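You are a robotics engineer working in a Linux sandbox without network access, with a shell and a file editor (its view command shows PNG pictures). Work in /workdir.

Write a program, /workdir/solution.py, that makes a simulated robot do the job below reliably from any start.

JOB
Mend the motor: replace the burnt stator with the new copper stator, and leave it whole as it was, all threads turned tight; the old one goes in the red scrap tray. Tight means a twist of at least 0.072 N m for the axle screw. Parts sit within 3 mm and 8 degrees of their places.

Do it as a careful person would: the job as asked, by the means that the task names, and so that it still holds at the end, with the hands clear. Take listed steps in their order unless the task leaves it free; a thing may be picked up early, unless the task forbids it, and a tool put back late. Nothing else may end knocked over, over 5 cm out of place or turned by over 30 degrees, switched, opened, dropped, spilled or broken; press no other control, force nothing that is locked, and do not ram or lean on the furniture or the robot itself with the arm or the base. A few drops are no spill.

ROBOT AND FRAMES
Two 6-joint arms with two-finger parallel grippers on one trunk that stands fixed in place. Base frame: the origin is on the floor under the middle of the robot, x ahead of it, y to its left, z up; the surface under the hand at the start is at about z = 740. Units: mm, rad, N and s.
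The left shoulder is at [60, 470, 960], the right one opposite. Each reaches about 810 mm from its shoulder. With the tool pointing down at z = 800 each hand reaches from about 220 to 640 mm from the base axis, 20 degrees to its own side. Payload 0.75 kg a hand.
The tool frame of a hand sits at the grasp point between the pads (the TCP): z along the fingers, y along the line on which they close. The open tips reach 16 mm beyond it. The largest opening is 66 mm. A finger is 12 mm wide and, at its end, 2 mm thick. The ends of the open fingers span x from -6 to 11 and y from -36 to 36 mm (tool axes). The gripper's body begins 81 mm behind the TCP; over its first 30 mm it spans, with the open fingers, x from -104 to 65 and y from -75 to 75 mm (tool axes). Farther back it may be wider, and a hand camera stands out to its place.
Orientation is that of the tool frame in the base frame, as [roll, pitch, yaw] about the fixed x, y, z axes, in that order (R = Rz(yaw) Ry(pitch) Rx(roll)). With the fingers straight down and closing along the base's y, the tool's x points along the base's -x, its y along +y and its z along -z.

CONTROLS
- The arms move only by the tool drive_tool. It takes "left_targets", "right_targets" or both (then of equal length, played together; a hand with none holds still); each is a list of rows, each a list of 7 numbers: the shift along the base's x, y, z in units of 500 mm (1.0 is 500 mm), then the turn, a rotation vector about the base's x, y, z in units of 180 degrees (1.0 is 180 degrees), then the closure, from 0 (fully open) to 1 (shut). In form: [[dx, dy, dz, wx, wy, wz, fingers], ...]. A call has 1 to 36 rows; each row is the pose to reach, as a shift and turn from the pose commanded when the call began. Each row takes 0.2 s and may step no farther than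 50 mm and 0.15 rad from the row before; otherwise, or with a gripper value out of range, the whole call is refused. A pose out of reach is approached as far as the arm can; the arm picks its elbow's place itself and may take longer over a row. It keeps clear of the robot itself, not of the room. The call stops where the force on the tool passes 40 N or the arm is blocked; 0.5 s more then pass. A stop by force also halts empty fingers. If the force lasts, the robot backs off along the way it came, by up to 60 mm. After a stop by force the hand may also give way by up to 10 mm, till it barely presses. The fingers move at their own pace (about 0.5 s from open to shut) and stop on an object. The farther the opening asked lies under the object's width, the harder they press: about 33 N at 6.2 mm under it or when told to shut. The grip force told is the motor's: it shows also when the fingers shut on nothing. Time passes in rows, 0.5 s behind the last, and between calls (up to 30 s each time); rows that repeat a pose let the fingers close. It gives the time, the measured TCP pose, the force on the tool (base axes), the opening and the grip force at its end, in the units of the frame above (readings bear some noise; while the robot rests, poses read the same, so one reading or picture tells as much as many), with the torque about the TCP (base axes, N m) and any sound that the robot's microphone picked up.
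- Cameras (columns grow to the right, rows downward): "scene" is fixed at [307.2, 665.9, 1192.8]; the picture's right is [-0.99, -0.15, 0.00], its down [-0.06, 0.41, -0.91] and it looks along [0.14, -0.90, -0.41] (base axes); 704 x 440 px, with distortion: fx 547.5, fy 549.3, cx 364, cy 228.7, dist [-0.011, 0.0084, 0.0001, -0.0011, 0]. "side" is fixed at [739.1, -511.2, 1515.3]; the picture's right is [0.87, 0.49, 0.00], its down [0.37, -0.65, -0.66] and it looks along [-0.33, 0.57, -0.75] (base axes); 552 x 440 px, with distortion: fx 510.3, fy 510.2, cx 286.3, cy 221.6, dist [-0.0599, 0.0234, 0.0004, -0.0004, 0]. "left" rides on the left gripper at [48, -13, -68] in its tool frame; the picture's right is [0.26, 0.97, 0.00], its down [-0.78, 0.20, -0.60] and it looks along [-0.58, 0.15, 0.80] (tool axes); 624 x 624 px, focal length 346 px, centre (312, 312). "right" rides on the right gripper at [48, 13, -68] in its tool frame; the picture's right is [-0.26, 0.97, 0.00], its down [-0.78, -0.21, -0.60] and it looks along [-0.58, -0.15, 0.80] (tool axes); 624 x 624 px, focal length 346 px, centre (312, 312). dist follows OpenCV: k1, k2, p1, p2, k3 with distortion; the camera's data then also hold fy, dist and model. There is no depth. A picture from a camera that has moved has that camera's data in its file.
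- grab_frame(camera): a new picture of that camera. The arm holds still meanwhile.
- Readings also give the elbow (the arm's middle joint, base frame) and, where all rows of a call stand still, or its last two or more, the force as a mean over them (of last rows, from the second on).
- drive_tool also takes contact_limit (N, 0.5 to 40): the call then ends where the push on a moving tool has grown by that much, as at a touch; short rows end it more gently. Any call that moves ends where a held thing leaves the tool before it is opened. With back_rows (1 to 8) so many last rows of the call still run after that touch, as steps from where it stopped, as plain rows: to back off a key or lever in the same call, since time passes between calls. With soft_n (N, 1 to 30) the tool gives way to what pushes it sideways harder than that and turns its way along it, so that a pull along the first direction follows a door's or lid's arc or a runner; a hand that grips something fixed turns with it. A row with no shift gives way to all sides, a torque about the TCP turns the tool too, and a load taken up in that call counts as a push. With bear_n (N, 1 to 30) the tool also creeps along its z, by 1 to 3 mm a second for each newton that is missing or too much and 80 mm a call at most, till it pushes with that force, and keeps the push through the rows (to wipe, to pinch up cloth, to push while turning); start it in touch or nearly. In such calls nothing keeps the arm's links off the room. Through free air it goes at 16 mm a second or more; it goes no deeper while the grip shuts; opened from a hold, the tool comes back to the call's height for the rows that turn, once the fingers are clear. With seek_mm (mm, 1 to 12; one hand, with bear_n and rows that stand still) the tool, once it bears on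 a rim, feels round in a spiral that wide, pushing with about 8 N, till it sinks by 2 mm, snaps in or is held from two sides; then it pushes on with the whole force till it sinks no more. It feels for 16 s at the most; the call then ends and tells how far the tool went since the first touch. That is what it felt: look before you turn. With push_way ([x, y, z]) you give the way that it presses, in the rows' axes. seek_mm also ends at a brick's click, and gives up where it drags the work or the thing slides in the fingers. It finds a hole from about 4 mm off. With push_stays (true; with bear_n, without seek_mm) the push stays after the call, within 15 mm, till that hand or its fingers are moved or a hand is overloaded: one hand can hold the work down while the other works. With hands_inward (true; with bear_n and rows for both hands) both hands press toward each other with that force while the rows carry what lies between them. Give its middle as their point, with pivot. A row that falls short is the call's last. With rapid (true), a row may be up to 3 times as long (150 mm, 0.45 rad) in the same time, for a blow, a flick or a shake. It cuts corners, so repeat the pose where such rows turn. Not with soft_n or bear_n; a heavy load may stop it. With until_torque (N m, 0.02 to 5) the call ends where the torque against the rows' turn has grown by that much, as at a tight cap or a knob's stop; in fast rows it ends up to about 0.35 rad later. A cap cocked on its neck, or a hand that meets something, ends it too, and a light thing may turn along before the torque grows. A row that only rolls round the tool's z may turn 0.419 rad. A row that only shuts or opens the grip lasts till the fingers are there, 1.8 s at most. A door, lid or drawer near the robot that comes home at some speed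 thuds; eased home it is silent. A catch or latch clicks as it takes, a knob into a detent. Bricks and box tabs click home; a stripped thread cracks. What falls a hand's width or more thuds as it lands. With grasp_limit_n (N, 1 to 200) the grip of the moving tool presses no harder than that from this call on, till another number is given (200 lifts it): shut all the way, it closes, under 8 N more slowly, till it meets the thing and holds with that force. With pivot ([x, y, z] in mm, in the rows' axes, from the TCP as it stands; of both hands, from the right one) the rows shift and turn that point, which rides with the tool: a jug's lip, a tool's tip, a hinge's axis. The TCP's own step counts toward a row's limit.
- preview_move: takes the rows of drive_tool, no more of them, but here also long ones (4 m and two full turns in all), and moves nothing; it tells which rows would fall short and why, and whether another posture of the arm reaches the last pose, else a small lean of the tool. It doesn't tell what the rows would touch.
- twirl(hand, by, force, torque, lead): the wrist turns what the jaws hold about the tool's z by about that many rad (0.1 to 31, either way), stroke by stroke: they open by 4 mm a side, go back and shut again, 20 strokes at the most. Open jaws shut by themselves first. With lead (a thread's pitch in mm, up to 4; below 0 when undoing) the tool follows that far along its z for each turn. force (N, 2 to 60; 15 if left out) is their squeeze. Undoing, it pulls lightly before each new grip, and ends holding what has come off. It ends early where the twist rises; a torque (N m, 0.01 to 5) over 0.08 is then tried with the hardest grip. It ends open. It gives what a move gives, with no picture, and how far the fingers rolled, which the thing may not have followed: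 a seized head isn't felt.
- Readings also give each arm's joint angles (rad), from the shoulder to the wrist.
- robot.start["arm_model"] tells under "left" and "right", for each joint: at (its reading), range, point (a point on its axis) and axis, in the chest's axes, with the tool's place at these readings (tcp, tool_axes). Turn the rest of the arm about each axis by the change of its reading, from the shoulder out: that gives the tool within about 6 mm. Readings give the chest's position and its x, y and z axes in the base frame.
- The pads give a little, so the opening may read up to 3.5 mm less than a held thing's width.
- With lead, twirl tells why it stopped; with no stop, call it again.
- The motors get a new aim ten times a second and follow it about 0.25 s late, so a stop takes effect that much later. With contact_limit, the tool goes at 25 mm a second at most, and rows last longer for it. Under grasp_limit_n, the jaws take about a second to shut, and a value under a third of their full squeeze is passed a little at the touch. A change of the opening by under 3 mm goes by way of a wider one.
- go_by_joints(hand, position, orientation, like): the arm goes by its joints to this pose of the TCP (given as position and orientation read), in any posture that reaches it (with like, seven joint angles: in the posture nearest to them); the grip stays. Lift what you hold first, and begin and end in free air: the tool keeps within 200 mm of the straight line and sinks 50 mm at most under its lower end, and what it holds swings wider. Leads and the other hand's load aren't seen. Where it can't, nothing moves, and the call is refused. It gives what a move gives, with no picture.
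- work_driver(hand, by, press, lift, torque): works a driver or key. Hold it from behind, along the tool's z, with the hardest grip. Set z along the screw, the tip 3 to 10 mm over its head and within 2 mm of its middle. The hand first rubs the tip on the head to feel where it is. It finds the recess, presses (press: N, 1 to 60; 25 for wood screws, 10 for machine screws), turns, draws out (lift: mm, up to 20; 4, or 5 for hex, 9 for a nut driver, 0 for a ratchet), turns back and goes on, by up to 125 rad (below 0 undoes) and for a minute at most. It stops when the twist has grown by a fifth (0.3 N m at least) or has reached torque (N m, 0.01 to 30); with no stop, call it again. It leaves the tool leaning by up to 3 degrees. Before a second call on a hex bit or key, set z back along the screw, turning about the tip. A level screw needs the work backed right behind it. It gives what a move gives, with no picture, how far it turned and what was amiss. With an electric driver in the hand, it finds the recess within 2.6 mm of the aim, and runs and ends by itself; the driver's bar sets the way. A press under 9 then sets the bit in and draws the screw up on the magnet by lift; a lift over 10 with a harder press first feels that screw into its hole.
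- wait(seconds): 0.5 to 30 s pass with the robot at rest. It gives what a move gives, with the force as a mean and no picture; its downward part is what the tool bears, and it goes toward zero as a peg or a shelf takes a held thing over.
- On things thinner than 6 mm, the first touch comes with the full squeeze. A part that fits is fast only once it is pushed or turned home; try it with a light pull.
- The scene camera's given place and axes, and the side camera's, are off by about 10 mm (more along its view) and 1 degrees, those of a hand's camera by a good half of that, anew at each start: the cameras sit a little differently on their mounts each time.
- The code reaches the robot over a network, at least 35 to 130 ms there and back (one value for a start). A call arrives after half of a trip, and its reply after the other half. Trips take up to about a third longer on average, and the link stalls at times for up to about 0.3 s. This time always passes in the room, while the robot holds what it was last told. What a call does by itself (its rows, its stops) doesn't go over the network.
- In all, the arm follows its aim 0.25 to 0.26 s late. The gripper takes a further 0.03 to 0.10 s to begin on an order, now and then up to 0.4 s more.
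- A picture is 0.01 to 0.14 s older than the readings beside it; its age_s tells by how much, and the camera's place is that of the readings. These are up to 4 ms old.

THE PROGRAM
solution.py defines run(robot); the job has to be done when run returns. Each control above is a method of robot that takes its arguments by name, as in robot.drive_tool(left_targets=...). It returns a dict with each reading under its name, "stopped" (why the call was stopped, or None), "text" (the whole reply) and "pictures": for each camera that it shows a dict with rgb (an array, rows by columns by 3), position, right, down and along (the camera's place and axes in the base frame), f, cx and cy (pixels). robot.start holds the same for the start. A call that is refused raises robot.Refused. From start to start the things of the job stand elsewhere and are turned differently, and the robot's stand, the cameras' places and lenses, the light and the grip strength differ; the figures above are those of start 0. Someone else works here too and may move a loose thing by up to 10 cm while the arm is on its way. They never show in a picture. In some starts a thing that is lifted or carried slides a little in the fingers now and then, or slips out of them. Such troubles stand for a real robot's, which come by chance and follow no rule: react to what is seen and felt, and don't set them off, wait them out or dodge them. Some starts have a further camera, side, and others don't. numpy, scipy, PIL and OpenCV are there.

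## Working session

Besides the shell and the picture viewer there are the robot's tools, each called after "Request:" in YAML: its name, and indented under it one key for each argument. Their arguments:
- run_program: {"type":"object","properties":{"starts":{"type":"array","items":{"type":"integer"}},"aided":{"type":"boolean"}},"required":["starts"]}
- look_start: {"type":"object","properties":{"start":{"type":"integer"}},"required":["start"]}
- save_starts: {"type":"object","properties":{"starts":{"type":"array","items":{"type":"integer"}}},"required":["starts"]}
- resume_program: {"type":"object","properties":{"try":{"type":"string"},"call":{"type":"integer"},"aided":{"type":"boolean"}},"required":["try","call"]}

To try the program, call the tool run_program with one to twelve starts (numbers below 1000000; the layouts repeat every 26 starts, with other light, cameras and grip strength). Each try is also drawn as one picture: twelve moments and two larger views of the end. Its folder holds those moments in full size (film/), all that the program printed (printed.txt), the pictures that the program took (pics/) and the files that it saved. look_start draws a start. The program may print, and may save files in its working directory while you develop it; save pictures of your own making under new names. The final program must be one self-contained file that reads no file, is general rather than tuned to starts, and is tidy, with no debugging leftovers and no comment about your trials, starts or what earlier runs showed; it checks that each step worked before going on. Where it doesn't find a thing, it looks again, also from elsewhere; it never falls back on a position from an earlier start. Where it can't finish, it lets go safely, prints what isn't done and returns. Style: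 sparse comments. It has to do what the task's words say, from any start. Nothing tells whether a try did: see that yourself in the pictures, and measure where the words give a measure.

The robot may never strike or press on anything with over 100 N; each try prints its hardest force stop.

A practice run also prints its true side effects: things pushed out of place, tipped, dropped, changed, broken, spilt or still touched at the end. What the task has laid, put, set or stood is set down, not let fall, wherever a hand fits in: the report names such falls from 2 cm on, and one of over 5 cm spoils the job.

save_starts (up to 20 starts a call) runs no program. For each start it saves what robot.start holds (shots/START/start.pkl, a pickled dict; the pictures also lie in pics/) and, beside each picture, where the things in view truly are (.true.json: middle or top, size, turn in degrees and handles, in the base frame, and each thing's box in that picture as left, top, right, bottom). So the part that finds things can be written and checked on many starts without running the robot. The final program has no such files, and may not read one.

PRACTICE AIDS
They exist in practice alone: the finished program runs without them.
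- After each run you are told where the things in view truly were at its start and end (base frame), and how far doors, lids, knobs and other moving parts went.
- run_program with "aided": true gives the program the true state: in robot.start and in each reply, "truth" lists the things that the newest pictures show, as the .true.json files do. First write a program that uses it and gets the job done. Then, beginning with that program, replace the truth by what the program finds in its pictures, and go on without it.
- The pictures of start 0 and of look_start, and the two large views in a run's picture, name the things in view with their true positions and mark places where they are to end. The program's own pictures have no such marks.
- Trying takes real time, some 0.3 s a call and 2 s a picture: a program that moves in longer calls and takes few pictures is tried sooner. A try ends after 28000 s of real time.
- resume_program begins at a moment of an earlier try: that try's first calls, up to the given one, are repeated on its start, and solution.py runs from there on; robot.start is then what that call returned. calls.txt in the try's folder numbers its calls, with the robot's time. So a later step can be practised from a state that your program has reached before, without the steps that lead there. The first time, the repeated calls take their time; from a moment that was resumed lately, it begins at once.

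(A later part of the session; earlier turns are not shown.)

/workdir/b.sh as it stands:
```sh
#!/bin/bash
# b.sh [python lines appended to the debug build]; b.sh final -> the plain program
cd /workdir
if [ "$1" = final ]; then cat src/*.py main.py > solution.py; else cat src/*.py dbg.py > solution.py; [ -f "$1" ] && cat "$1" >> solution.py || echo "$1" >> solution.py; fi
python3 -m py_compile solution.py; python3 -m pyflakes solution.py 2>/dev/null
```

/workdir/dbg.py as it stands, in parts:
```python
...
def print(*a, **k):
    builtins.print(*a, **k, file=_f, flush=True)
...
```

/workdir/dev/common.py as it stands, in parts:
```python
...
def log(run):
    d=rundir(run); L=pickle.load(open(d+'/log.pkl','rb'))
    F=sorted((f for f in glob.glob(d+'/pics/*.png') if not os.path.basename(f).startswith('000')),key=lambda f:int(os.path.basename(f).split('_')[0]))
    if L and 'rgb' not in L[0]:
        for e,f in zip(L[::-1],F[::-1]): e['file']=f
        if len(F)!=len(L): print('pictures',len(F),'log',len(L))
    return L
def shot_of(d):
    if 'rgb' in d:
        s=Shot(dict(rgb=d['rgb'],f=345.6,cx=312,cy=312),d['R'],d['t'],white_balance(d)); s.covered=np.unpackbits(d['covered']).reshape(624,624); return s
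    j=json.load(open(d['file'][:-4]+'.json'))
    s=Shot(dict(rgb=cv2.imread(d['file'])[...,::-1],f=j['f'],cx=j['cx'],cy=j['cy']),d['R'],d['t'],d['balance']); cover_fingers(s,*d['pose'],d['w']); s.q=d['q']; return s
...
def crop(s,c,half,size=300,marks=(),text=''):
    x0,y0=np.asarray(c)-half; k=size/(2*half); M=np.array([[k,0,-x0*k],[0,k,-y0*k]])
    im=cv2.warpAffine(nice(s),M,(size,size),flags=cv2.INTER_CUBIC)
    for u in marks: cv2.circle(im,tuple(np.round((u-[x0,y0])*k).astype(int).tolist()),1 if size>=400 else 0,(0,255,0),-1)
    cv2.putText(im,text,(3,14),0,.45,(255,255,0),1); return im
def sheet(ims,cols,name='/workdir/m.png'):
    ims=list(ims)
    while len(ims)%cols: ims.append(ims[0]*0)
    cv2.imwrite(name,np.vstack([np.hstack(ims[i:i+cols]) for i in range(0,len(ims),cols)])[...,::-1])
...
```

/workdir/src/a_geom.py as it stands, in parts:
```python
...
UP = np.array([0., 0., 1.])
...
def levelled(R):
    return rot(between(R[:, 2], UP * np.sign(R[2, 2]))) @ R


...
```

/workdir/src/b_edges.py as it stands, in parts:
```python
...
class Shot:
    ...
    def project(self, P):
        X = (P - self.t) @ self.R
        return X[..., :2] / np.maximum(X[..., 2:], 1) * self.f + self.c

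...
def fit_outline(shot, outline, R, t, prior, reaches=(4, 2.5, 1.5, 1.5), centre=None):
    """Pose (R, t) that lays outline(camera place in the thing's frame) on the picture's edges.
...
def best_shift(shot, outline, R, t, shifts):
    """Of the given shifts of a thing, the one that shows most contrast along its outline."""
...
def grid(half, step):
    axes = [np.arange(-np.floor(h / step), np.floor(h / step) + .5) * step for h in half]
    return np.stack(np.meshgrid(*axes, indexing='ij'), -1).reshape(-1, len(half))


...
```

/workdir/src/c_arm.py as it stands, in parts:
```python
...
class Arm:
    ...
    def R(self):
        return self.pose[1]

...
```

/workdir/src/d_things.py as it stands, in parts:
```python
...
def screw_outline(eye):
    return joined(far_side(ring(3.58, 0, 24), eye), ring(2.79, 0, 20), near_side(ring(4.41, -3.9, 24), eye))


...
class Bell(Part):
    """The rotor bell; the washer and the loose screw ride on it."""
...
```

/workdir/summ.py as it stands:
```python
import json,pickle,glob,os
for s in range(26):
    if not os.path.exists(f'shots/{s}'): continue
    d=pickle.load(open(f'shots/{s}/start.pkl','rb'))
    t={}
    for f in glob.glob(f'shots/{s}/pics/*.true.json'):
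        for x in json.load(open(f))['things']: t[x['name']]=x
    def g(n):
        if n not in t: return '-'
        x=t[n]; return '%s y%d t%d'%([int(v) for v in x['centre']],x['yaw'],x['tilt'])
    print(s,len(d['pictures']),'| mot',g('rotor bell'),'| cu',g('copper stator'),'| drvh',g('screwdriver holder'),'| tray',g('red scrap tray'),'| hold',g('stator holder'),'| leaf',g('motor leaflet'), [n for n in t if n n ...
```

```bash
cd /workdir && cat src/g_job.py main.py dbg.py o.sh
```

```text
# The screw stands this far along the tool's x, so that its head lies well on the pads.
PINCH = 1.5


class Job(Hands):
    def __init__(self, robot):
        super().__init__(robot)
        self.on_washer = None

    def survey(self):
        """Find the motor, calibrate each arm on it, and map the table."""
        right, left = self.right, self.left
        left.jump(left.joints_for(*left.to_site(vec(300, 400, 1020), facing(0))))
        shots = []
        for x, y, yaw in LOOKOUTS:
            p, R = right.to_site(vec(x, y, 1000), facing(yaw))
            right.move(p, R) if right.in_step else right.jump(right.joints_for(p, R))
            shots.append(right.look())
        self.busy = right
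        fits = [fit for fit in (spot_motor(shot, np.arange(-1.5, 1.6, .1)) for shot in shots) if fit]
        if not fits:
            raise Trouble("can't find the motor")
        best = max(fits, key=lambda fit: fit.count)
        right.shift_site(best.t * [1, 1, 0])
        right.site = right.site[0] @ spin(azimuth(best.R[:, 0])), right.site[1]
        self.calibrate(right, shots, ((70, 190, -.6, .1), (100, 175, -.2, .3), (25, 180, -1.2, 0), (10, 120, -.6, 0)))
        left.site, left_shots = right.site, []
        for x, y, yaw in LOOKOUTS[1::3]:
            self.travel(left, *left.to_site(vec(x, -y, 1000), facing(-yaw)))
            left_shots.append(left.look())
        self.calibrate(left, left_shots, ((300, 215, 0, .35), (220, 190, .5, .35), (170, 170, -.4, .3), (130, 140, 0, .4)))
        for thing in (self.tray, self.copper):
            fit = self.best_find(thing, shots + left_shots)
            if fit:
                thing.R, thing.t = fit.R, fit.t
        self.bench.redraw()
        self.heading = heading_of(self.grasp(self.burnt, self.best_grasp(right, self.burnt)[1], 0)[1])

    def calibrate(self, arm, shots, stances):
        def use(shot):
            arm.place_camera(shot)
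            fit = spot_motor(shot, (-.1, 0, .1))
            if fit and norm(fit.t[:2]) < (30 if arm.views else 90):
                arm.calibrate(shot, fit)

        def chart():
            for shot in shots if arm.views else ():
                arm.place_camera(shot)
                self.bench.add(shot)

        for shot in shots:
            use(shot)
        if arm is self.right:
            chart()
        for back, height, turn, lean in stances:
            outward = arm.outward(np.zeros(3))
            R = facing(outward + turn, lean)
            p = arm.within_reach(height * UP - back * spin(outward)[:, 0], R)
            while p[2] < CEILING and self.bench.clearance(arm, p, R, OPEN) < 1.5 * MARGIN:
                p = arm.within_reach(p + 8 * UP, R)
            self.travel(arm, p, R)
            shots.append(arm.look())
            use(shots[-1])
        if len(arm.views) < 2 or np.abs(arm.offsets).max() > .16:
            arm.views, arm.offsets = [], np.zeros(6)
            raise Trouble(f"the {arm.hand} hand doesn't see the motor well enough")
        chart()

    def over_screw(self, roll):
        """Bring the open fingers over the screw with the wrist at roll; tells how far the screw stands out."""
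        arm = self.right
        arm.grip(26)
        near = self.busy is arm and norm(arm.p[:2]) < 8 and arm.p[2] < SCREW + 25 and tilt(arm.R) < .03
        if not (near and arm.in_step):
            R = levelled(arm.R) if near else facing(arm.outward(np.zeros(3)) - roll)
            self.travel(arm, self.bell.t + 46 * UP, R)
            arm.jump(arm.joints_for(self.bell.t + 40 * UP, R))
        arm.roll(roll)
        shot = arm.look()
        self.sight(self.bell, shot, 5)
        rise = self.bell.screw_height(shot)
        if rise is None:
            raise Trouble("can't see the screw's head")
        return rise, shot

    def pinch(self, lift):
        """Shut the fingers on the screw's head, their tips this far above the washer."""
        arm = self.right
        R = levelled(arm.R)
        axis = self.bell.t - PINCH * R[:, 0]
        if lift == 0 or self.on_washer is None:
            arm.land(axis + 27 * UP, R, .6, 1, rise=8 * UP)
            arm.grip(13)
            arm.move(axis + 20.5 * UP, R, step=2.5)
            self.on_washer = float(np.clip(arm.p[2] - axis[2], 22.5, 26))
            p = np.r_[axis[:2], arm.p[2] - .8]
        else:
            p = axis + (self.on_washer + lift) * UP
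            miss = arm.p - p
            if norm(miss[:2]) > .9 or abs(miss[2]) > .3 + lift / 4:
                arm.land(p, R, .6, .5, rise=8 * UP)
        arm.play([np.r_[(arm.joints_for(p, R) + arm.sag)[:5], arm.aim[5]]])
        arm.grip(0)
        return 6.5 < arm.width < 10

    def undo_screw(self):
        highest, turned = -1, False
        for _ in range(18):
            rise, _ = self.over_screw(ROLL)
            if turned and 3 < rise < highest + .3:
                return
            highest = max(highest, rise)
            turned = self.pinch(0 if rise < .4 else 1 + min(rise, 4) / 2) and self.right.roll(-ROLL)
        raise Trouble("the screw doesn't come out")

    def drive_screw(self):
        for _ in range(18):
            rise, _ = self.over_screw(-ROLL)
            if rise < .35:
                return
            if self.pinch(1 + min(rise, 4) / 2):
                self.right.roll(min(ROLL, -ROLL + 2 * np.pi * rise / .8 + .5))
        raise Trouble("the screw doesn't go in")

    def tighten(self):
        """Short turns with the hardest grip, till the head no longer follows the fingers."""
        before, stalls = None, 0
        for _ in range(12):
            rise, shot = self.over_screw(-ROLL)
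            recess = self.bell.recess(shot)
            stalls = stalls + 1 if before is not None and rise < .5 and np.corrcoef(recess, before)[0, 1] > .93 else 0
            if stalls == 2:
                return
            before = recess if self.pinch(0) else None
            if before is not None:
                self.right.roll(1.1 - ROLL)
        raise Trouble("the screw doesn't get tight")

    def take_off(self, part):
        arm = self.right
        if arm.load is not part:
            if not part.mounted:
                return
            try:
                self.take(arm, part)
            except Stuck:
                if part is self.bell:
                    self.undo_screw()
                raise
        self.park(arm, arm)

    def scrap(self):
        part, tray = self.burnt, self.tray
        for _ in range(8):
            if tray.t is None:
                self.hunt(tray)
            arm = next((arm for arm in (self.right, self.left) if arm.load is part), None)
            if arm is None:
                if tray.holds(part.t):
                    return
                arm = self.right if part.mounted else self.arm_for(part, self.nearer_arm(tray.t))
                self.take(arm, part)
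            places = tray.places(part.radius + 6)
            cost, place, R = self.best_set_down(arm, places, np.linalg.norm(places - tray.t, axis=1) / 40)
            if cost == np.inf:
                self.park(arm, self.left if arm is self.right else self.right)
                self.take(self.left if arm is self.right else self.right, part)
                continue
            self.travel(arm, self.standing(arm, place, R) + 75 * UP, R)
            if self.sight(tray, self.look(arm), 20) < 6:
                self.travel(arm, self.standing(arm, place, R) + 45 * UP, R)
                if self.set_down(arm, place, R):
                    self.sight(part, arm.look())
        raise Trouble("the burnt stator isn't in the tray")

    def arm_for(self, part, wanted):
        return min((self.right, self.left), key=lambda arm: self.best_grasp(arm, part)[0] + (arm is not wanted))

    def seat_pose(self, part):
        """Cost and tool axes with which the right hand best holds its load upright on the axle, turned as it was."""
        arm, options = self.right, []
        for turn in np.arange(0, 6.2, part.period or np.pi / 6):
            R = spin(turn) @ part.home @ arm.held[0].T
            p = part.seat * UP - R @ arm.held[1]
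            reach = arm.slack(p + 60 * UP, R) > 0 and tilt(R) < .2
            options.append((self.costs(arm, p, R, part.opening, self.bench.parts)[0] if reach else np.inf, R))
        return min(options, key=lambda option: option[0])

    def fetch(self, part):
        """Get a part into the right hand so that it can go on the axle, by way of the table if need be."""
        right = self.right
        for _ in range(4):
            if part not in (right.load, self.left.load):
                if part.t is None:
                    self.hunt(part)
                elif part is self.copper and not part.inspected:
                    self.inspect(part)
                self.take(self.arm_for(part, right), part)
            arm = right if right.load is part else self.left
            self.look(arm)
            if arm is right and self.seat_pose(part)[0] < np.inf:
                return
            self.park(arm, right)
        raise Trouble(f"can't get a good hold of the {part.name}")

    def put_on(self, part):
        arm = self.right
        if part.mounted and arm.load is not part:
            return
        self.fetch(part)
        R = self.seat_pose(part)[1]
        clear = AXLE + part.height - part.seat

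        def at(rise):
            return (part.seat + rise) * UP - R @ arm.held[1]

        self.travel(arm, at(clear + 18), R)
        self.anchor(arm, self.look(arm))
        for attempt in range(7):
            for _ in range(3):
                cost, R = self.seat_pose(part)
                if cost == np.inf:
                    raise Trouble(f'the {part.name} has turned in the fingers')
                arm.land(at(part.entry + 4), R, .35, 1, worst=6)
                self.anchor(arm, self.look(arm))
                foot = part.t - part.height * part.R[:, 2]
                if norm(foot[:2]) < .5 and tilt(part.R) < .04:
                    break
            for rise in np.r_[np.arange(part.entry - 6, 2, -8), -5]:
                arm.move(at(rise), R, step=2.5)
                left = arm.p[2] - at(0)[2]
                if left > max(rise + 4, 1.8):
                    break
            else:
                self.release(arm)
                shot = arm.look()
                self.anchor(arm, shot)
                self.sight(part, shot, 4)
                if not part.mounted:
                    raise Trouble(f"the {part.name} doesn't sit on the axle")
                return
            arm.move(at(part.entry + 10), R, step=6)
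        raise Trouble(f"the {part.name} doesn't go on the axle")

    def recover(self):
        arm = self.busy
        if arm:
            if not arm.load:
                arm.relax()
                arm.grip(min(OPEN, arm.width + 14))
            p, R = arm.pose
            if p[2] < 130:
                arm.move(arm.within_reach(p + 45 * UP, R), R, step=10)

    def attempt(self, step, *args):
        lost = None
        for remaining in range(5, -1, -1):
            try:
                if lost:
                    self.hunt(lost)
                lost = None
                return step(*args)
            except Trouble as trouble:
                if not remaining:
                    raise
                print(f'{trouble}; trying again')
                lost = getattr(trouble, 'thing', lost)
                self.recover()

    def steps(self):
        return [('look over the table', self.survey), ('undo the screw', self.undo_screw),
                ('take off the rotor bell', self.take_off, self.bell), ('take off the bearing', self.take_off, self.bearing),
                ('put the burnt stator in the tray', self.scrap), ('put on the copper stator', self.put_on, self.copper),
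                ('put on the bearing', self.put_on, self.bearing), ('put on the rotor bell', self.put_on, self.bell),
                ('turn in the screw', self.drive_screw), ('tighten the screw', self.tighten)]

    def withdraw(self):
        arm = self.busy
        if arm:
            if arm.load:
                self.park(arm, arm)
            self.recover()
            self.rest(arm)


def run(robot):
    job = Job(robot)
    steps = job.steps()
    try:
        while steps:
            job.attempt(*steps[0][1:])
            steps.pop(0)
    except (Trouble, robot.Refused) as trouble:
        print(f'Gave up: {trouble}. Not done: ' + '; '.join(step[0] for step in steps) + '.')
    try:
        job.attempt(job.withdraw)
    except (Trouble, robot.Refused) as trouble:
        print(f'The hands are not clear: {trouble}.')


import pickle, builtins, time, os, sys, types, traceback
np.set_printoptions(precision=2, suppress=True, linewidth=220)
LOG = []
_G = globals()
_f = open('out.txt', 'w')
def print(*a, **k):
    builtins.print(*a, **k, file=_f, flush=True)
NAMES = {'rotor bell': 'rotor bell', 'bearing': 'ball bearing', 'copper stator': 'copper stator', 'burnt stator': 'burnt stator', 'scrap tray': 'red scrap tray'}
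class Spy:
    def __init__(s, robot):
        global SPY
        SPY = s; s.r = robot; s.start = robot.start; s.Refused = robot.Refused; s.known = {}; s.n = 0; s.t = 0; s.motor = None; s.take(robot.start)
    def take(s, r):
        s.t = r.get('t', s.t)
        for t in r.get('truth') or []:
            if 'centre' in t: s.known[t['name']] = dict(t, n=s.n)
        if s.motor is None and 'rotor bell' in s.known: s.motor = np.array(s.known['rotor bell']['centre']) * [1, 1, 0] + [0, 0, 750]
    def __getattr__(s, name):
        f = getattr(s.r, name)
        def g(**k):
            s.n += 1
            try: r = f(**k)
            except s.Refused as e:
                print('  #%d %s REFUSED' % (s.n, name), e); raise
            s.take(r)
            extra = [l for l in r['text'].split('\n') if not l.startswith(('left_', 'right_', 'chest', 't:', 'taken', 'right joints', 'left joints', 'stopped in'))]
            if extra or r['stopped']: print('  #%d %.0fs %s' % (s.n, s.t, name), {a: b for a, b in k.items() if 'targets' not in a and name != 'go_by_joints'}, r['stopped'], extra)
            return r
        return g
    def true(s, name):
        t = s.known.get(NAMES.get(name, name))
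        return '' if not t else 'TRUE %s y%d t%d (%d)' % (np.array(t['centre']) - s.motor, t['yaw'], t['tilt'], s.n - t['n'])
TAG = ['']
def wrapm(cls, name, after=None, before=None):
    f = getattr(cls, name)
    def g(self, *a, **k):
        n = SPY.n
        if before: before(self, *a, **k)
        r = f(self, *a, **k)
        if after: after(self, r, SPY.n - n, *a, **k)
        return r
    setattr(cls, name, g)
def _lk(self, s, n):
    s.log = dict(n=SPY.n, hand=self.hand, tag=TAG[0], R=s.R, t=s.t, q=s.q, w=self.width, pose=self.pose, site=self.site, balance=self.balance, held=self.load and self.held, load=self.load and self.load.name,
        truth={k: (v['centre'], v['yaw'], v['tilt']) for k, v in SPY.known.items()}, motor=SPY.motor, mount=self.mount, offsets=self.offsets, time=SPY.t, fits=[]); LOG.append(s.log)
wrapm(Arm, 'look', _lk)
wrapm(Arm, 'place_camera', lambda self, r, n, s: hasattr(s, 'log') and s.log.update(R=s.R, t=s.t, pose=self.place(s.q), site=self.site))
wrapm(Arm, 'land', lambda self, r, n, p, R, *a, **k: print('      land', r, n, 'at', p, 'miss', self.p - p, np.degrees(rotvec(self.R @ R.T)).round(1), 'sag', (self.sag * 1000).round(0)))
wrapm(Arm, 'calibrate', lambda self, r, n, s, f: print('    cal', self.hand, '%.2f' % f.share, f.count, f.t, 'site', self.site[1], np.degrees(self.offsets)))
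wrapm(Arm, 'shift_site', lambda self, r, n, by: print('      shift', by))
def _fit(self, f, n, shot, R, t, *a, **k):
    if f and hasattr(shot, 'log'):
        P = self.outline((shot.t - f.t) @ f.R)[0]; shot.log['marks'] = np.vstack([shot.log.get('marks', np.zeros((0, 2))), shot.project(P @ f.R.T + f.t)]); shot.log['fits'].append((self.name, f.R, f.t))
    if TAG[0] != 'survey': print('      #%d fit' % SPY.n, self.name, *(('m%.2f s%.2f n%d' % (f.match, f.share, f.count), f.t, 'd', f.t - t, np.degrees(between(UP, f.R[:, 2]))[:2].round(1), 'y%.1f' % np.degrees(azimuth(f.R[:, 0]))) if f else ('NONE', t)), SPY.true(self.name))
wrapm(Thing, 'fit', _fit)
wrapm(Hands, 'travel', lambda self, r, n, arm, p, R: print('    #%d travel' % SPY.n, arm.hand, n, p.round(0), 'yaw %.0f lean %.0f' % (np.degrees(heading_of(R)), np.degrees(tilt(R))), 'miss', (arm.p - p).round(0)))
wrapm(Hands, 'best_grasp', lambda self, r, n, arm, part: print('    grasp', arm.hand, part.name, np.array(r)))
wrapm(Hands, 'best_set_down', lambda self, r, n, arm, *a: print('    spot', arm.hand, '%.2f' % r[0], r[1]))
wrapm(Hands, 'lift', lambda self, r, n, arm, m: print('    lifted', arm.p, 'w', arm.width, 'held', arm.held[1]), lambda self, arm, m: print('    #%d gripped' % SPY.n, arm.p, 'w', arm.width))
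wrapm(Hands, 'measure_load', lambda self, r, n, arm, s: print('      held', arm.held[1], np.degrees(between(-UP, arm.held[0][:, 2]))[:2].round(1), 'w', arm.width))
wrapm(Hands, 'release', None, lambda self, arm: (arm.carry_along(), print('    #%d release at' % SPY.n, arm.load.t, 'F', arm.reading('contact_force'))))
wrapm(Hands, 'hunt', None, lambda self, t: print('  HUNT', t.name, t.t))
wrapm(Job, 'over_screw', lambda self, r, n, roll: print('    #%d screw %.2f' % (SPY.n, r[0]), SPY.true('axle screw'), SPY.true('brass cup washer')))
wrapm(Job, 'pinch', lambda self, r, n, lift: print('    pinch %.1f' % lift, r, n, 'w', self.right.width, self.right.p - self.bell.t, 'rest %.2f' % self.on_washer))
def _reg():
    m = types.ModuleType(_G['__name__']); m.__dict__.update(_G); sys.modules[_G['__name__']] = m
def save(job, i):
    _reg(); job.right.robot = job.left.robot = None
    pickle.dump((SPY.n, SPY.motor, SPY.known, job), open('state_%s.pkl' % i, 'wb')); job.right.robot = job.left.robot = SPY
def load(path):
    _reg(); SPY.n, SPY.motor, SPY.known, job = pickle.load(open(path, 'rb')); job.right.robot = job.left.robot = SPY
    return job
RESUME = None
STOP = 99
def run(robot):
    robot = Spy(robot); t0 = time.time()
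    try:
        job, first = (load('/workdir/runs/%s/state_%d.pkl' % RESUME), RESUME[1]) if RESUME else (Job(robot), 0)
        for i, (name, *step) in enumerate(job.steps() + [('withdraw', job.withdraw)]):
            if i < first or STOP <= i: continue
            save(job, i); TAG[0] = step[0].__name__ + (' ' + step[1].name if step[1:] else '')
            print('STEP %d %s: call %d, %.0f s, real %.0f s' % (i, name, SPY.n, SPY.t, time.time() - t0))
            job.attempt(*step)
            if i == 0: print('   things', job.tray.t, job.copper.t, 'driver', job.bench.driver, 'heading', np.degrees(job.heading), job.right.mount_known, job.left.mount_known)
        print('DONE call %d, %.0f s, real %.0f s' % (SPY.n, SPY.t, time.time() - t0))
    except Exception: print(traceback.format_exc())
    finally: pickle.dump(LOG, open('log.pkl', 'wb'))
#!/bin/bash
cat $(ls -d /workdir/runs/* | tail -1)/out.txt | cut -c1-${1:-240}
```

```bash
cd /workdir && ./b.sh "" && python3 summ.py | head -40
```

```text
(no output)
```

Request:
run_program:
  starts: [1]
  aided: true

```text
start 1: the program ran to its end; ended at 352 s after 259 calls; force stops 0; side effects: none; picture: runs/029_start1/film.png
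truly, at the start (base frame, mm): copper stator middle [356.0, -189.0, 749.0], turned 160.0 degrees; ball bearing middle [465.0, -150.0, 798.0], turned -90.0 degrees; rotor bell middle [465.0, -150.0, 792.0], turned -90.0 degrees; brass cup washer middle [465.0, -150.0, 812.0], turned -90.0 degrees; axle screw middle [465.0, -150.0, 811.0], turned -90.0 degrees; burnt stator middle [465.0, -150.0, 784.0], turned -90.0 degrees; scrap top [340.0, 75.0, 744.0], turned -105.0 degrees; yellow screwdriver middle [381.0, -322.0, 824.0], turned -113.0 degrees; red scrap tray middle [340.0, 75.0, 756.0], turned -105.0 degrees; screwdriver holder middle [389.0, -303.0, 768.0], turned -113.0 degrees; stator holder middle [480.0, 65.0, 749.0], turned -90.0 degrees; motor leaflet middle [764.0, -214.0, 873.0], turned -79.0 degrees
truly, at the end (base frame, mm): copper stator middle [356.0, -189.0, 749.0], turned 160.0 degrees; ball bearing middle [465.0, -150.0, 798.0], turned -89.0 degrees; rotor bell middle [465.0, -150.0, 792.0], turned -89.0 degrees; brass cup washer middle [465.0, -150.0, 812.0], turned -90.0 degrees; axle screw middle [465.0, -150.0, 814.0], turned 129.0 degrees; burnt stator middle [465.0, -150.0, 784.0], turned -90.0 degrees; scrap top [340.0, 75.0, 744.0], turned -105.0 degrees; yellow screwdriver middle [381.0, -322.0, 824.0], turned -113.0 degrees; screwdriver holder middle [389.0, -303.0, 768.0], turned -113.0 degrees; stator holder middle [480.0, 65.0, 749.0], turned -90.0 degrees; red scrap tray middle [340.0, 75.0, 756.0], turned -105.0 degrees; motor leaflet middle [764.0, -214.0, 873.0], turned -79.0 degrees
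```

```bash
cd /workdir && ./o.sh | head -230
```

```text
STEP 0 look over the table: call 0, 0 s, real 1 s
      shift [ 452.02 -161.6    -0.  ]
    cal right 1.00 109 [ 5.19 12.49  3.12] site [ 478.24 -154.99  750.5 ] [-0.    0.5  -0.27 -2.05 -1.78  0.01]
    cal right 1.00 127 [-4.32 -2.96 -2.94] site [ 473.93 -156.44  750.42] [-0.03 -0.05  0.11 -2.16 -1.49 -1.89]
    #14 travel right 1 [-55. -43. 190.] yaw 3 lean 6 miss [2. 0. 5.]
    cal right 1.00 129 [-0.27  0.05  0.11] site [ 474.   -156.53  750.86] [-0.07 -0.08  0.08 -2.14 -1.45 -1.91]
    #16 travel right 1 [-79. -61. 175.] yaw 26 lean 17 miss [1. 1. 6.]
    cal right 1.00 91 [-1.07 -1.4   1.16] site [ 475.79 -158.08  751.62] [-0.25 -0.03 -0.13 -2.21 -1.32 -1.75]
    #18 travel right 1 [-20. -15. 180.] yaw -31 lean 0 miss [ 0. -0.  1.]
    cal right 0.95 134 [-0.24  0.12 -1.17] site [ 475.1  -158.48  752.19] [-0.24 -0.26  0.06 -2.21 -1.3  -1.83]
    #20 travel right 1 [ -8.  -6. 120.] yaw 3 lean 0 miss [1. 0. 1.]
    cal right 0.91 127 [-0.36 -0.14  0.81] site [ 475.36 -158.49  752.73] [-0.3  -0.23 -0.05 -2.16 -1.23 -1.86]
    #22 travel right 1 [-171. -244.  267.] yaw 1 lean 0 miss [-1.  0.  6.]
    #23 travel left 2 [-183.  486.  247.] yaw 1 lean 0 miss [-0. -0.  2.]
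    #25 travel left 1 [-180.  276.  247.] yaw -16 lean 0 miss [-2.  0.  1.]
    #27 travel left 1 [-169.  248.  215.] yaw -56 lean 20 miss [ 0. -1.  4.]
    cal left 0.95 70 [ -3.62 -13.89  10.25] site [ 467.38 -162.18  749.64] [ 0.   -0.03  0.33 -0.6   1.37 -0.22]
    #29 travel left 1 [-115.  187.  190.] yaw -30 lean 20 miss [-0.  1.  0.]
    #31 travel left 1 [-89. 145. 170.] yaw -81 lean 17 miss [-1.  1. -1.]
    cal left 1.00 75 [-6.17 11.23  5.97] site [ 458.92 -148.57  748.49] [ 0.25  0.45 -0.11 -1.11  2.31  0.18]
    #33 travel left 1 [-71. 109. 140.] yaw -57 lean 23 miss [ 0. -0. -0.]
    cal left 0.97 68 [-2.44  0.87  1.17] site [ 460.2  -146.96  749.54] [-0.08  0.88 -1.17 -1.02  3.26 -0.37]
    grasp right burnt stator [1.29 0.52 0.  ]
   things [-124.84  222.01   21.79] [-109.34  -38.1     5.96] driver [ -83.7  -170.46  142.  ] heading 29.999999999999996 True True
STEP 1 undo the screw: call 34, 43 s, real 53 s
    #36 travel left 1 [-167.  545.  270.] yaw 1 lean 0 miss [-1. -1.  6.]
    #38 travel right 3 [  0.   0. 104.] yaw -128 lean 0 miss [1. 1. 1.]
      #41 fit rotor bell m0.92 s0.98 n84 [ 0.32  0.7  59.19] d [0.32 0.7  1.19] [ 0.5 -0.4] y-0.1 TRUE [ 0.  0. 42.] y-90 t0 (0)
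    #41 screw 0.46 TRUE [ 0.  0. 61.] y-90 t0 (0) TRUE [ 0.  0. 62.] y-90 t0 (0)
      land True 2 at [-0.58 -0.5  86.19] miss [-0.38  0.15 -0.31] [ 0.1 -0.2 -0.2] sag [  1. -18. -11.  -0.   5.   1.]
    pinch 1.2 True 6 w 7.8 [-1.56 -1.96 23.75] rest 23.65
      #51 fit rotor bell m0.90 s0.96 n73 [ 0.16  0.59 58.47] d [-0.16 -0.12 -0.71] [ 0.6 -0.2] y-0.1 TRUE [ 0.  0. 42.] y-90 t0 (0)
    #51 screw 1.03 TRUE [ 0.  0. 61.] y-118 t0 (0) TRUE [ 0.  0. 62.] y-90 t0 (0)
    pinch 1.5 True 2 w 7.3 [-0.6  -0.84 25.79] rest 23.65
      #57 fit rotor bell m0.88 s0.95 n75 [ 0.39  0.44 58.64] d [ 0.23 -0.15  0.16] [ 0.5 -0.3] y-0.0 TRUE [ 0.  0. 42.] y-90 t0 (0)
    #57 screw 1.77 TRUE [ 0.  0. 62.] y-147 t0 (0) TRUE [ 0.  0. 62.] y-90 t0 (0)
      land True 2 at [-0.49 -0.77 84.17] miss [ 0.45  0.19 -0.45] [0.  0.2 0.2] sag [  2. -22.  -6.  -0.   1.   6.]
    pinch 1.9 True 4 w 7.9 [-0.83 -1.   24.8 ] rest 23.65
      #65 fit rotor bell m0.90 s0.96 n74 [ 0.28  0.56 58.31] d [-0.11  0.12 -0.32] [ 0.4 -0.4] y-0.0 TRUE [ 0.  0. 42.] y-90 t0 (0)
can't see the screw's head; trying again
    #71 travel right 2 [  0.   1. 104.] yaw -128 lean 0 miss [0. 1. 1.]
      #74 fit rotor bell m0.93 s0.98 n86 [ 0.27  0.69 58.75] d [-0.02  0.13  0.44] [ 0.4 -0.4] y-0.3 TRUE [ 0.  0. 42.] y-90 t0 (0)
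    #74 screw 2.48 TRUE [ 0.  0. 63.] y-176 t0 (0) TRUE [ 0.  0. 62.] y-90 t0 (0)
      land True 2 at [-0.63 -0.52 84.64] miss [ 0.38 -0.14  0.42] [-0.  -0.1  0.1] sag [  0. -17. -12.   1.   4.   5.]
    pinch 2.2 True 4 w 7.7 [-1.01 -1.06 26.18] rest 23.65
      #82 fit rotor bell m0.90 s0.96 n74 [ 0.35  0.54 58.52] d [ 0.08 -0.15 -0.23] [ 0.5 -0.4] y-0.1 TRUE [ 0.  0. 42.] y-90 t0 (0)
can't see the screw's head; trying again
    #88 travel right 2 [  0.   1. 105.] yaw -128 lean 0 miss [ 0. -1. -1.]
      #91 fit rotor bell m0.93 s0.94 n82 [ 0.41  0.96 58.94] d [0.07 0.42 0.41] [ 0.5 -0.4] y-0.1 TRUE [ 0.  0. 42.] y-90 t0 (0)
can't see the screw's head; trying again
    #97 travel right 2 [  0.   1. 105.] yaw -128 lean 0 miss [-0.  0. -1.]
      #100 fit rotor bell m0.91 s0.99 n85 [ 0.24  0.92 58.72] d [-0.17 -0.04 -0.21] [ 0.5 -0.4] y-0.3 TRUE [ 0.  0. 42.] y-90 t0 (0)
    #100 screw 6.38 TRUE [ 0.  0. 64.] y156 t0 (0) TRUE [ 0.  0. 62.] y-90 t0 (0)
      land True 6 at [-0.66 -0.28 85.37] miss [-0.5  -0.09 -0.53] [ 0.1  0.  -0.1] sag [  1. -20.  -9.   1.   4.   4.]
    pinch 3.0 True 8 w 7.6 [-1.2  -1.7  26.11] rest 23.65
      #112 fit rotor bell m0.90 s0.95 n74 [ 0.39  0.54 58.68] d [ 0.15 -0.38 -0.04] [ 0.5 -0.4] y0.0 TRUE [ 0.  0. 42.] y-90 t0 (0)
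    #112 screw 4.18 TRUE [ 0.  0. 64.] y129 t0 (0) TRUE [ 0.  0. 62.] y-90 t0 (0)
STEP 2 take off the rotor bell: call 112, 156 s, real 152 s
    grasp right rotor bell [0.   0.52 0.  ]
    #115 travel right 2 [  3.   2. 102.] yaw 30 lean 0 miss [-1.  0. -1.]
      shift [ 0.52  0.55 -0.42]
      #116 fit rotor bell m0.96 s0.98 n99 [-0.95 -0.37 59.42] d [-1.34 -0.91  0.74] [ 0.1 -0.3] y-0.2 TRUE [ 0.  0. 42.] y-90 t0 (0)
      land True 1 at [ 1.65  1.12 81.42] miss [-0.43 -0.31  0.55] [ 0.   0.1 -0.1] sag [  1. -18. -11.   1.   3.   2.]
      shift [-0.03 -0.09  0.12]
      #118 fit rotor bell m0.94 s0.97 n97 [-0.95 -0.33 59.12] d [ 0.    0.04 -0.3 ] [ 0.1 -0.2] y-0.2 TRUE [ 0.  0. 42.] y-90 t0 (0)
      land True 1 at [ 1.65  1.16 57.12] miss [0.29 0.51 0.41] [0.  0.2 0.1] sag [  1. -21.  -6.  -2.  -2.   5.]
      shift [-0.31  0.45  0.34]
      #120 fit rotor bell m0.89 s0.94 n80 [-0.79 -0.46 58.79] d [ 0.15 -0.13 -0.33] [ 0.2 -0.2] y-0.4 TRUE [ 0.  0. 42.] y-90 t0 (0)
    #121 gripped [ 2.16  0.25 55.  ] w 47.9
    #124 release at [-0.04 -1.21 58.8 ] F [2.2, 2.1, 8.0]
    #131 travel right 3 [ -0.  -1. 105.] yaw -128 lean 0 miss [ 0. -0. -1.]
      #134 fit rotor bell m0.93 s0.95 n82 [ 0.38 -0.59 58.76] d [ 0.51  0.41 -0.05] [ 0.9 -0.1] y0.1 TRUE [ 0.  0. 42.] y-90 t0 (0)
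can't see the screw's head; trying again
    grasp right rotor bell [0.   0.52 0.  ]
    #139 travel right 1 [  3.   1. 102.] yaw 30 lean 0 miss [-1. -0. -1.]
      shift [ 0.3  -0.28 -0.45]
      #140 fit rotor bell m0.96 s0.98 n101 [-0.53 -0.7  59.55] d [-0.91 -0.11  0.79] [0.3 0.2] y0.1 TRUE [ 0.  0. 42.] y-90 t0 (0)
      land True 1 at [ 2.06  0.81 81.55] miss [-0.9  -0.15 -0.46] [-0.  -0.1  0.2] sag [  0. -18. -12.  -0.   3.   5.]
      shift [ 0.17 -0.08  0.07]
      #142 fit rotor bell m0.92 s0.87 n89 [-0.53 -0.81 59.09] d [-0.   -0.11 -0.45] [ 0.2 -0.1] y0.0 TRUE [ 0.  0. 42.] y-90 t0 (0)
      land True 1 at [ 2.06  0.69 57.09] miss [ 0.23 -0.48 -0.48] [-0.  -0.1 -0.1] sag [  1. -18. -14.   1.   6.   3.]
      shift [-0.31  0.08  0.09]
      #144 fit rotor bell m0.87 s0.86 n73 [-0.52 -0.76 58.83] d [ 0.01  0.05 -0.26] [ 0.1 -0.2] y-0.1 TRUE [ 0.  0. 42.] y-90 t0 (0)
    #145 gripped [ 2.41  0.66 55.04] w 48.1
    #148 release at [-0.3  -0.96 59.84] F [7.9, 6.4, -2.8]
    #155 travel right 3 [ -1.  -1. 106.] yaw -128 lean 0 miss [-0.  1. -0.]
      #158 fit rotor bell m0.93 s0.93 n82 [-0.17  0.36 59.05] d [ 0.83  1.13 -0.78] [ 0.3 -0.4] y0.4 TRUE [ 0.  0. 42.] y-89 t0 (0)
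can't see the screw's head; trying again
    grasp right rotor bell [0.   0.52 0.  ]
    #163 travel right 1 [  2.   2. 102.] yaw 30 lean 0 miss [ 0.  1. -1.]
      shift [0.36 0.19 0.28]
      #164 fit rotor bell m0.96 s0.95 n96 [-0.96 -0.14 59.23] d [-0.79 -0.51  0.18] [ 0.  -0.3] y0.3 TRUE [ 0.  0. 42.] y-89 t0 (0)
      land True 1 at [ 1.63  1.37 81.23] miss [0.02 0.76 0.47] [-0.   0.2  0. ] sag [  0. -21.  -7.  -1.  -1.   4.]
      shift [-0.33 -0.28 -0.46]
      #166 fit rotor bell m0.94 s0.94 n95 [-0.95 -0.16 59.04] d [ 0.01 -0.02 -0.19] [-0.1 -0.3] y0.4 TRUE [ 0.  0. 42.] y-89 t0 (0)
      land True 3 at [ 1.64  1.36 57.04] miss [ 0.02 -0.27 -0.19] [0.1 0.2 0. ] sag [  1. -25.  -1.  -0.  -5.   1.]
      shift [-0.03  0.06  0.07]
      #170 fit rotor bell m0.89 s0.93 n78 [-0.85 -0.2  58.81] d [ 0.1  -0.04 -0.23] [-0.  -0.1] y0.4 TRUE [ 0.  0. 42.] y-89 t0 (0)
    #171 gripped [ 2.49  0.9  56.25] w 48.0
    #174 release at [-0.9  -1.12 59.22] F [1.9, 0.2, 4.4]
    #181 travel right 3 [ -1.  -1. 105.] yaw -128 lean 0 miss [ 0. -1.  1.]
      #184 fit rotor bell m0.92 s0.95 n82 [ 0.22 -0.26 59.23] d [1.13 0.87 0.11] [ 1.  -0.4] y0.5 TRUE [ 0.  0. 42.] y-89 t0 (0)
can't see the screw's head; trying again
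    grasp right rotor bell [0.   0.52 0.  ]
    #189 travel right 1 [  3.   1. 102.] yaw 30 lean 0 miss [-1.  0.  1.]
      shift [ 0.44 -0.03 -0.26]
      #190 fit rotor bell m0.96 s0.96 n99 [-0.8  -0.77 59.45] d [-1.02 -0.51  0.22] [ 0.4 -0.1] y0.5 TRUE [ 0.  0. 42.] y-89 t0 (0)
      land True 1 at [ 1.79  0.75 81.45] miss [-0.13 -0.46  0.23] [ 0.1 -0.1  0.3] sag [  2. -22.  -5.  -1.  -2.   5.]
      shift [-0.3  -0.    0.29]
      #192 fit rotor bell m0.94 s0.93 n93 [-0.72 -0.82 59.15] d [ 0.07 -0.05 -0.29] [0.2 0. ] y0.5 TRUE [ 0.  0. 42.] y-89 t0 (0)
      land True 3 at [ 1.86  0.7  57.15] miss [ 0.4  -0.42 -0.58] [-0.   0.1  0.1] sag [  0. -20.  -7.   0.   2.   5.]
      shift [-0.07  0.09 -0.25]
      #196 fit rotor bell m0.87 s0.91 n77 [-0.7  -0.74 58.94] d [ 0.02  0.08 -0.21] [ 0.1 -0.2] y0.4 TRUE [ 0.  0. 42.] y-89 t0 (0)
    #197 gripped [ 1.64  0.82 56.03] w 48.2
    #200 release at [-1.16 -1.2  59.05] F [-1.6, -0.7, 3.9]
    #207 travel right 3 [ -1.  -1. 105.] yaw -128 lean 0 miss [-1. -0. -1.]
      #210 fit rotor bell m0.94 s0.96 n85 [-0.78 -0.37 59.22] d [ 0.48  0.92 -0.13] [0.2 0.2] y0.7 TRUE [ 0.  0. 42.] y-89 t0 (0)
can't see the screw's head; trying again
    grasp right rotor bell [0.   0.52 0.  ]
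    #215 travel right 1 [  2.   1. 102.] yaw 31 lean 0 miss [-0. -0. -1.]
      shift [ 0.14 -0.06  0.18]
      #216 fit rotor bell m0.96 s0.98 n99 [-1.18 -0.91 59.22] d [-0.4  -0.54 -0.01] [ 0.3 -0.6] y0.8 TRUE [ 0.  0. 42.] y-89 t0 (0)
      land True 1 at [ 1.4   0.62 81.22] miss [ 0.11 -0.66 -0.49] [-0.1  0.1  0. ] sag [  1. -22.  -6.   0.  -0.   6.]
      shift [ 0.07 -0.33 -0.23]
      #218 fit rotor bell m0.94 s0.95 n96 [-1.2  -0.83 58.92] d [-0.02  0.08 -0.3 ] [ 0.2 -0.5] y0.8 TRUE [ 0.  0. 42.] y-89 t0 (0)
      land True 1 at [ 1.38  0.7  56.92] miss [0.04 0.27 0.94] [-0.1  0.2 -0.3] sag [  1. -23.  -1.  -0.  -6.   2.]
      shift [-0.4   0.35  0.17]
      #220 fit rotor bell m0.89 s0.92 n78 [-0.98 -0.71 58.88] d [ 0.22  0.12 -0.04] [ 0.1 -0.4] y0.5 TRUE [ 0.  0. 42.] y-89 t0 (0)
    #221 gripped [ 2.22  0.38 56.44] w 48.1
    #224 release at [-0.34 -0.91 59.38] F [-4.8, -2.4, 2.1]
    #231 travel right 3 [ -0.  -1. 105.] yaw -128 lean 0 miss [0. 0. 0.]
      #234 fit rotor bell m0.93 s0.96 n85 [ 0.6   0.28 58.9 ] d [ 0.94  0.96 -0.4 ] [ 0.1 -0. ] y0.9 TRUE [ 1.  0. 42.] y-89 t0 (0)
can't see the screw's head; trying again
    grasp right rotor bell [0.   0.52 0.  ]
    #239 travel right 1 [  3.   2. 102.] yaw 31 lean 0 miss [-1. -0. -1.]
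      shift [ 0.39 -0.1  -0.08]
      #240 fit rotor bell m0.95 s0.89 n91 [-0.38 -0.18 59.53] d [-0.97 -0.45  0.63] [-0.1  0.4] y0.8 TRUE [ 1.  0. 42.] y-89 t0 (0)
      land True 1 at [ 2.2   1.36 81.53] miss [ 0.02  0.   -0.74] [ 0.1 -0.  -0.2] sag [  1. -23.  -3.  -1.  -4.   1.]
      shift [0.   0.11 0.04]
      #242 fit rotor bell m0.93 s0.85 n85 [-0.33 -0.14 59.21] d [ 0.04  0.04 -0.33] [-0.2  0.1] y0.8 TRUE [ 1.  0. 42.] y-89 t0 (0)
      land True 2 at [ 2.24  1.4  57.21] miss [-0.44  0.48 -0.33] [ 0.  -0.2 -0.1] sag [  1. -20.  -9.   1.   3.   1.]
      shift [-0.16 -0.13 -0.07]
      #245 fit rotor bell m0.88 s0.81 n69 [-0.42 -0.19 58.89] d [-0.09 -0.06 -0.31] [-0.1  0.3] y0.8 TRUE [ 1.  0. 42.] y-89 t0 (0)
    #246 gripped [ 2.08  1.6  56.44] w 48.2
    #249 release at [-0.6  -0.69 59.2 ] F [0.1, 0.3, 3.9]
    #256 travel right 3 [ -1.  -1. 106.] yaw -128 lean 0 miss [ 0. -1.  0.]
      #259 fit rotor bell m0.93 s0.97 n86 [-0.42 -0.28 59.  ] d [ 0.75  0.7  -0.6 ] [0.1 0.2] y1.2 TRUE [ 0.  0. 42.] y-89 t0 (0)
Traceback (most recent call last):
  File "solution.py", line 1371, in take_off
    self.take(arm, part)
    ~~~~~~~~~^^^^^^^^^^^
  File "solution.py", line 1145, in take
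    self.lift(arm, mounted)
    ~~~~~~~~~^^^^^^^^^^^^^^
  File "solution.py", line 1550, in g
    r = f(self, *a, **k)
  File "solution.py", line 1159, in lift
    raise Stuck(f"the {part.name} doesn't come up")
<run_path>.Stuck: the rotor bell doesn't come up

During handling of the above exception, another exception occurred:

Traceback (most recent call last):
  File "solution.py", line 1594, in run
    job.attempt(*step)
    ~~~~~~~~~~~^^^^^^^
  File "solution.py", line 1488, in attempt
    return step(*args)
  File "solution.py", line 1374, in take_off
    self.undo_screw()
    ~~~~~~~~~~~~~~~^^
  File "solution.py", line 1335, in undo_screw
    rise, _ = self.over_screw(ROLL)
              ~~~~~~~~~~~~~~~^^^^^^
  File "solution.py", line 1550, in g
    r = f(self, *a, **k)
  File "solution.py", line 1309, in over_screw
    raise Trouble("can't see the screw's head")
<run_path>.Trouble: can't see the screw's head
```

```bash
cd /workdir && cat dev/common.py dev/sheet.py; ls runs/029_start1 | head -20; ls runs/029_start1/pics | head -50
```

```text
import glob,pickle,sys,json,os
import numpy as np
for f in sorted(glob.glob('/workdir/src/*.py')): exec(compile(open(f).read(),f,'exec'))
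np.set_printoptions(precision=2,suppress=True,linewidth=190)
def start(n): return pickle.load(open('/workdir/shots/%d/start.pkl'%n,'rb'))
def chain(n,hand='right'):
    d=start(n); return Chain(d['arm_model'][hand],np.array(d['chest position']))
def truth(n):
    t={}
    for f in glob.glob('/workdir/shots/%d/pics/*.true.json'%n):
        for x in json.load(open(f))['things']: t[x['name']]=x
    return t
def rundir(run):
    if run=='-': return sorted(glob.glob('/workdir/runs/*'))[-1]
    g=glob.glob('/workdir/runs/'+run) or glob.glob('/workdir/runs/'+run+'*'); return sorted(g)[0]
def log(run):
    d=rundir(run); L=pickle.load(open(d+'/log.pkl','rb'))
    F=sorted((f for f in glob.glob(d+'/pics/*.png') if not os.path.basename(f).startswith('000')),key=lambda f:int(os.path.basename(f).split('_')[0]))
    if L and 'rgb' not in L[0]:
        for e,f in zip(L[::-1],F[::-1]): e['file']=f
        if len(F)!=len(L): print('pictures',len(F),'log',len(L))
    return L
def shot_of(d):
    if 'rgb' in d:
        s=Shot(dict(rgb=d['rgb'],f=345.6,cx=312,cy=312),d['R'],d['t'],white_balance(d)); s.covered=np.unpackbits(d['covered']).reshape(624,624); return s
    j=json.load(open(d['file'][:-4]+'.json'))
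    s=Shot(dict(rgb=cv2.imread(d['file'])[...,::-1],f=j['f'],cx=j['cx'],cy=j['cy']),d['R'],d['t'],d['balance']); cover_fingers(s,*d['pose'],d['w']); s.q=d['q']; return s
def nice(s,gamma=.7): return (255*(np.clip(s.image,0,255)/255.)**gamma).astype(np.uint8)
def crop(s,c,half,size=300,marks=(),text=''):
    x0,y0=np.asarray(c)-half; k=size/(2*half); M=np.array([[k,0,-x0*k],[0,k,-y0*k]])
    im=cv2.warpAffine(nice(s),M,(size,size),flags=cv2.INTER_CUBIC)
    for u in marks: cv2.circle(im,tuple(np.round((u-[x0,y0])*k).astype(int).tolist()),1 if size>=400 else 0,(0,255,0),-1)
    cv2.putText(im,text,(3,14),0,.45,(255,255,0),1); return im
def sheet(ims,cols,name='/workdir/m.png'):
    ims=list(ims)
    while len(ims)%cols: ims.append(ims[0]*0)
    cv2.imwrite(name,np.vstack([np.hstack(ims[i:i+cols]) for i in range(0,len(ims),cols)])[...,::-1])
def rel(d,name):
    m=np.array(d['motor'] if 'motor' in d else d['truth']['rotor bell'][0])*[1,1,0]+[0,0,750]; return np.array(d['truth'][name][0])-m
exec(open('/workdir/dev/common.py').read())
# sheet.py run cols size cx,cy,half indices/tags
L=log(sys.argv[1]);cols=int(sys.argv[2]);size=int(sys.argv[3]);cx,cy,half=map(int,sys.argv[4].split(','))
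idx=[]
for a in sys.argv[5:]:
    if a.lstrip('-').isdigit(): idx.append(int(a))
    elif a[0]=='#': idx+=[i for i,d in enumerate(L) if d['n']==int(a[1:])]
    elif ':' in a: idx+=list(range(len(L)))[slice(*[int(v) if v else None for v in a.split(':')])]
    else: idx+=[i for i,d in enumerate(L) if a in d['tag']]
sheet([crop(shot_of(L[i]),(cx,cy),half,size,L[i].get('marks',()),'%d #%s %s'%(i,L[i].get('n'),L[i]['tag'])) for i in idx or range(len(L))],cols)
calls.txt
film
film.png
log.pkl
out.txt
pics
printed.txt
solution.py
state_0.pkl
state_1.pkl
state_2.pkl
000_left.json
000_left.png
000_right.json
000_right.png
000_scene.json
000_scene.png
000_side.json
000_side.png
003_right.json
003_right.png
006_right.json
006_right.png
008_right.json
008_right.png
010_right.json
010_right.png
012_right.json
012_right.png
015_right.json
015_right.png
018_right.json
018_right.png
020_right.json
020_right.png
022_right.json
022_right.png
025_right.json
025_right.png
029_left.json
029_left.png
031_left.json
031_left.png
033_left.json
033_left.png
036_left.json
036_left.png
038_left.json
038_left.png
040_left.json
040_left.png
049_right.json
049_right.png
061_right.json
061_right.png
069_right.json
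069_right.png
079_right.json
079_right.png
090_right.json
090_right.png
```

```bash
cd /workdir && cat > dev/t5.py <<'E'
exec(open('/workdir/dev/common.py').read())
L=log(sys.argv[1]); ims=[]
for d in L:
    if d['fits'] and d['w']<30:
        s=shot_of(d); b=Bell(); _,b.R,b.t=d['fits'][0]; b.R=levelled(b.R)
        seated = b.t + 13*UP
        shifts = grid((.6, .6, 6.5), .3) + [0, 0, 6]
        t, sc = best_shift(s, screw_outline, b.R, seated, shifts[::3] @ b.R.T)
        rise=(t-seated)[2]
        fit = fit_outline(s, screw_outline, b.R, t, [.15, .15, 3, .02, .02, .01], (3, 2, 1.5), (b.R, seated + rise * UP))
        print(d['n'],t-seated,sc,fit.t-seated,fit.share)
        P=screw_outline((s.t-fit.t)@fit.R)[0]@fit.R.T+fit.t
        ims.append(crop(s,s.project(seated+2*UP),50,400,s.project(P),'%d'%d['n']))
sheet(ims[:12],4)
E
python3 dev/t5.py 029
```

```text
41 [0.6 0.6 2.4] 0.7208181021035827 [ 0.05 -0.01  0.46] 0.6511627906976745
51 [0.6 0.6 2.4] 0.6724132027277719 [ 0.09 -0.09  1.03] 0.6744186046511628
57 [ 0.3 -0.3  2.1] 0.6579278516558078 [ 0.06 -0.05  1.77] 0.6744186046511628
65 [ 0.3 -0.6  4.2] 0.6589907221873067 [-0.01 -0.07  4.91] 0.5813953488372093
74 [0.6 0.3 3.6] 0.7353286570081611 [ 0.06 -0.06  2.48] 0.7045454545454546
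82 [-0.3 -0.6  3.6] 0.6820047945999761 [ 0.06 -0.02  4.89] 0.37209302325581395
91 [-0.6  0.3  6.9] 0.7083951125993189 [-0.    0.03  6.72] 0.4772727272727273
100 [0.6 0.3 7.2] 0.7189339096125127 [ 0.12 -0.07  6.38] 0.6818181818181818
112 [-0.  -0.   4.2] 0.6665585363085904 [ 0.11 -0.07  4.18] 0.8636363636363636
134 [-0.6 -0.3  4.8] 0.708093773035604 [-0.01 -0.04  6.37] 0.4318181818181818
158 [0.6 0.6 8.7] 0.7007774687618401 [ 0.05 -0.05  7.17] 0.5681818181818182
184 [0.6 0.6 9.6] 0.7036523678488469 [-0.02  0.04  7.86] 0.3409090909090909
210 [-0.6  -0.01  7.2 ] 0.7110629985381833 [-0.01  0.03  7.8 ] 0.4318181818181818
234 [0.59 0.61 9.6 ] 0.7143586569301561 [ 0.02 -0.06  8.16] 0.5909090909090909
259 [-0.6  -0.01  7.2 ] 0.7101765200646221 [-0.04  0.03  7.94] 0.3409090909090909
```

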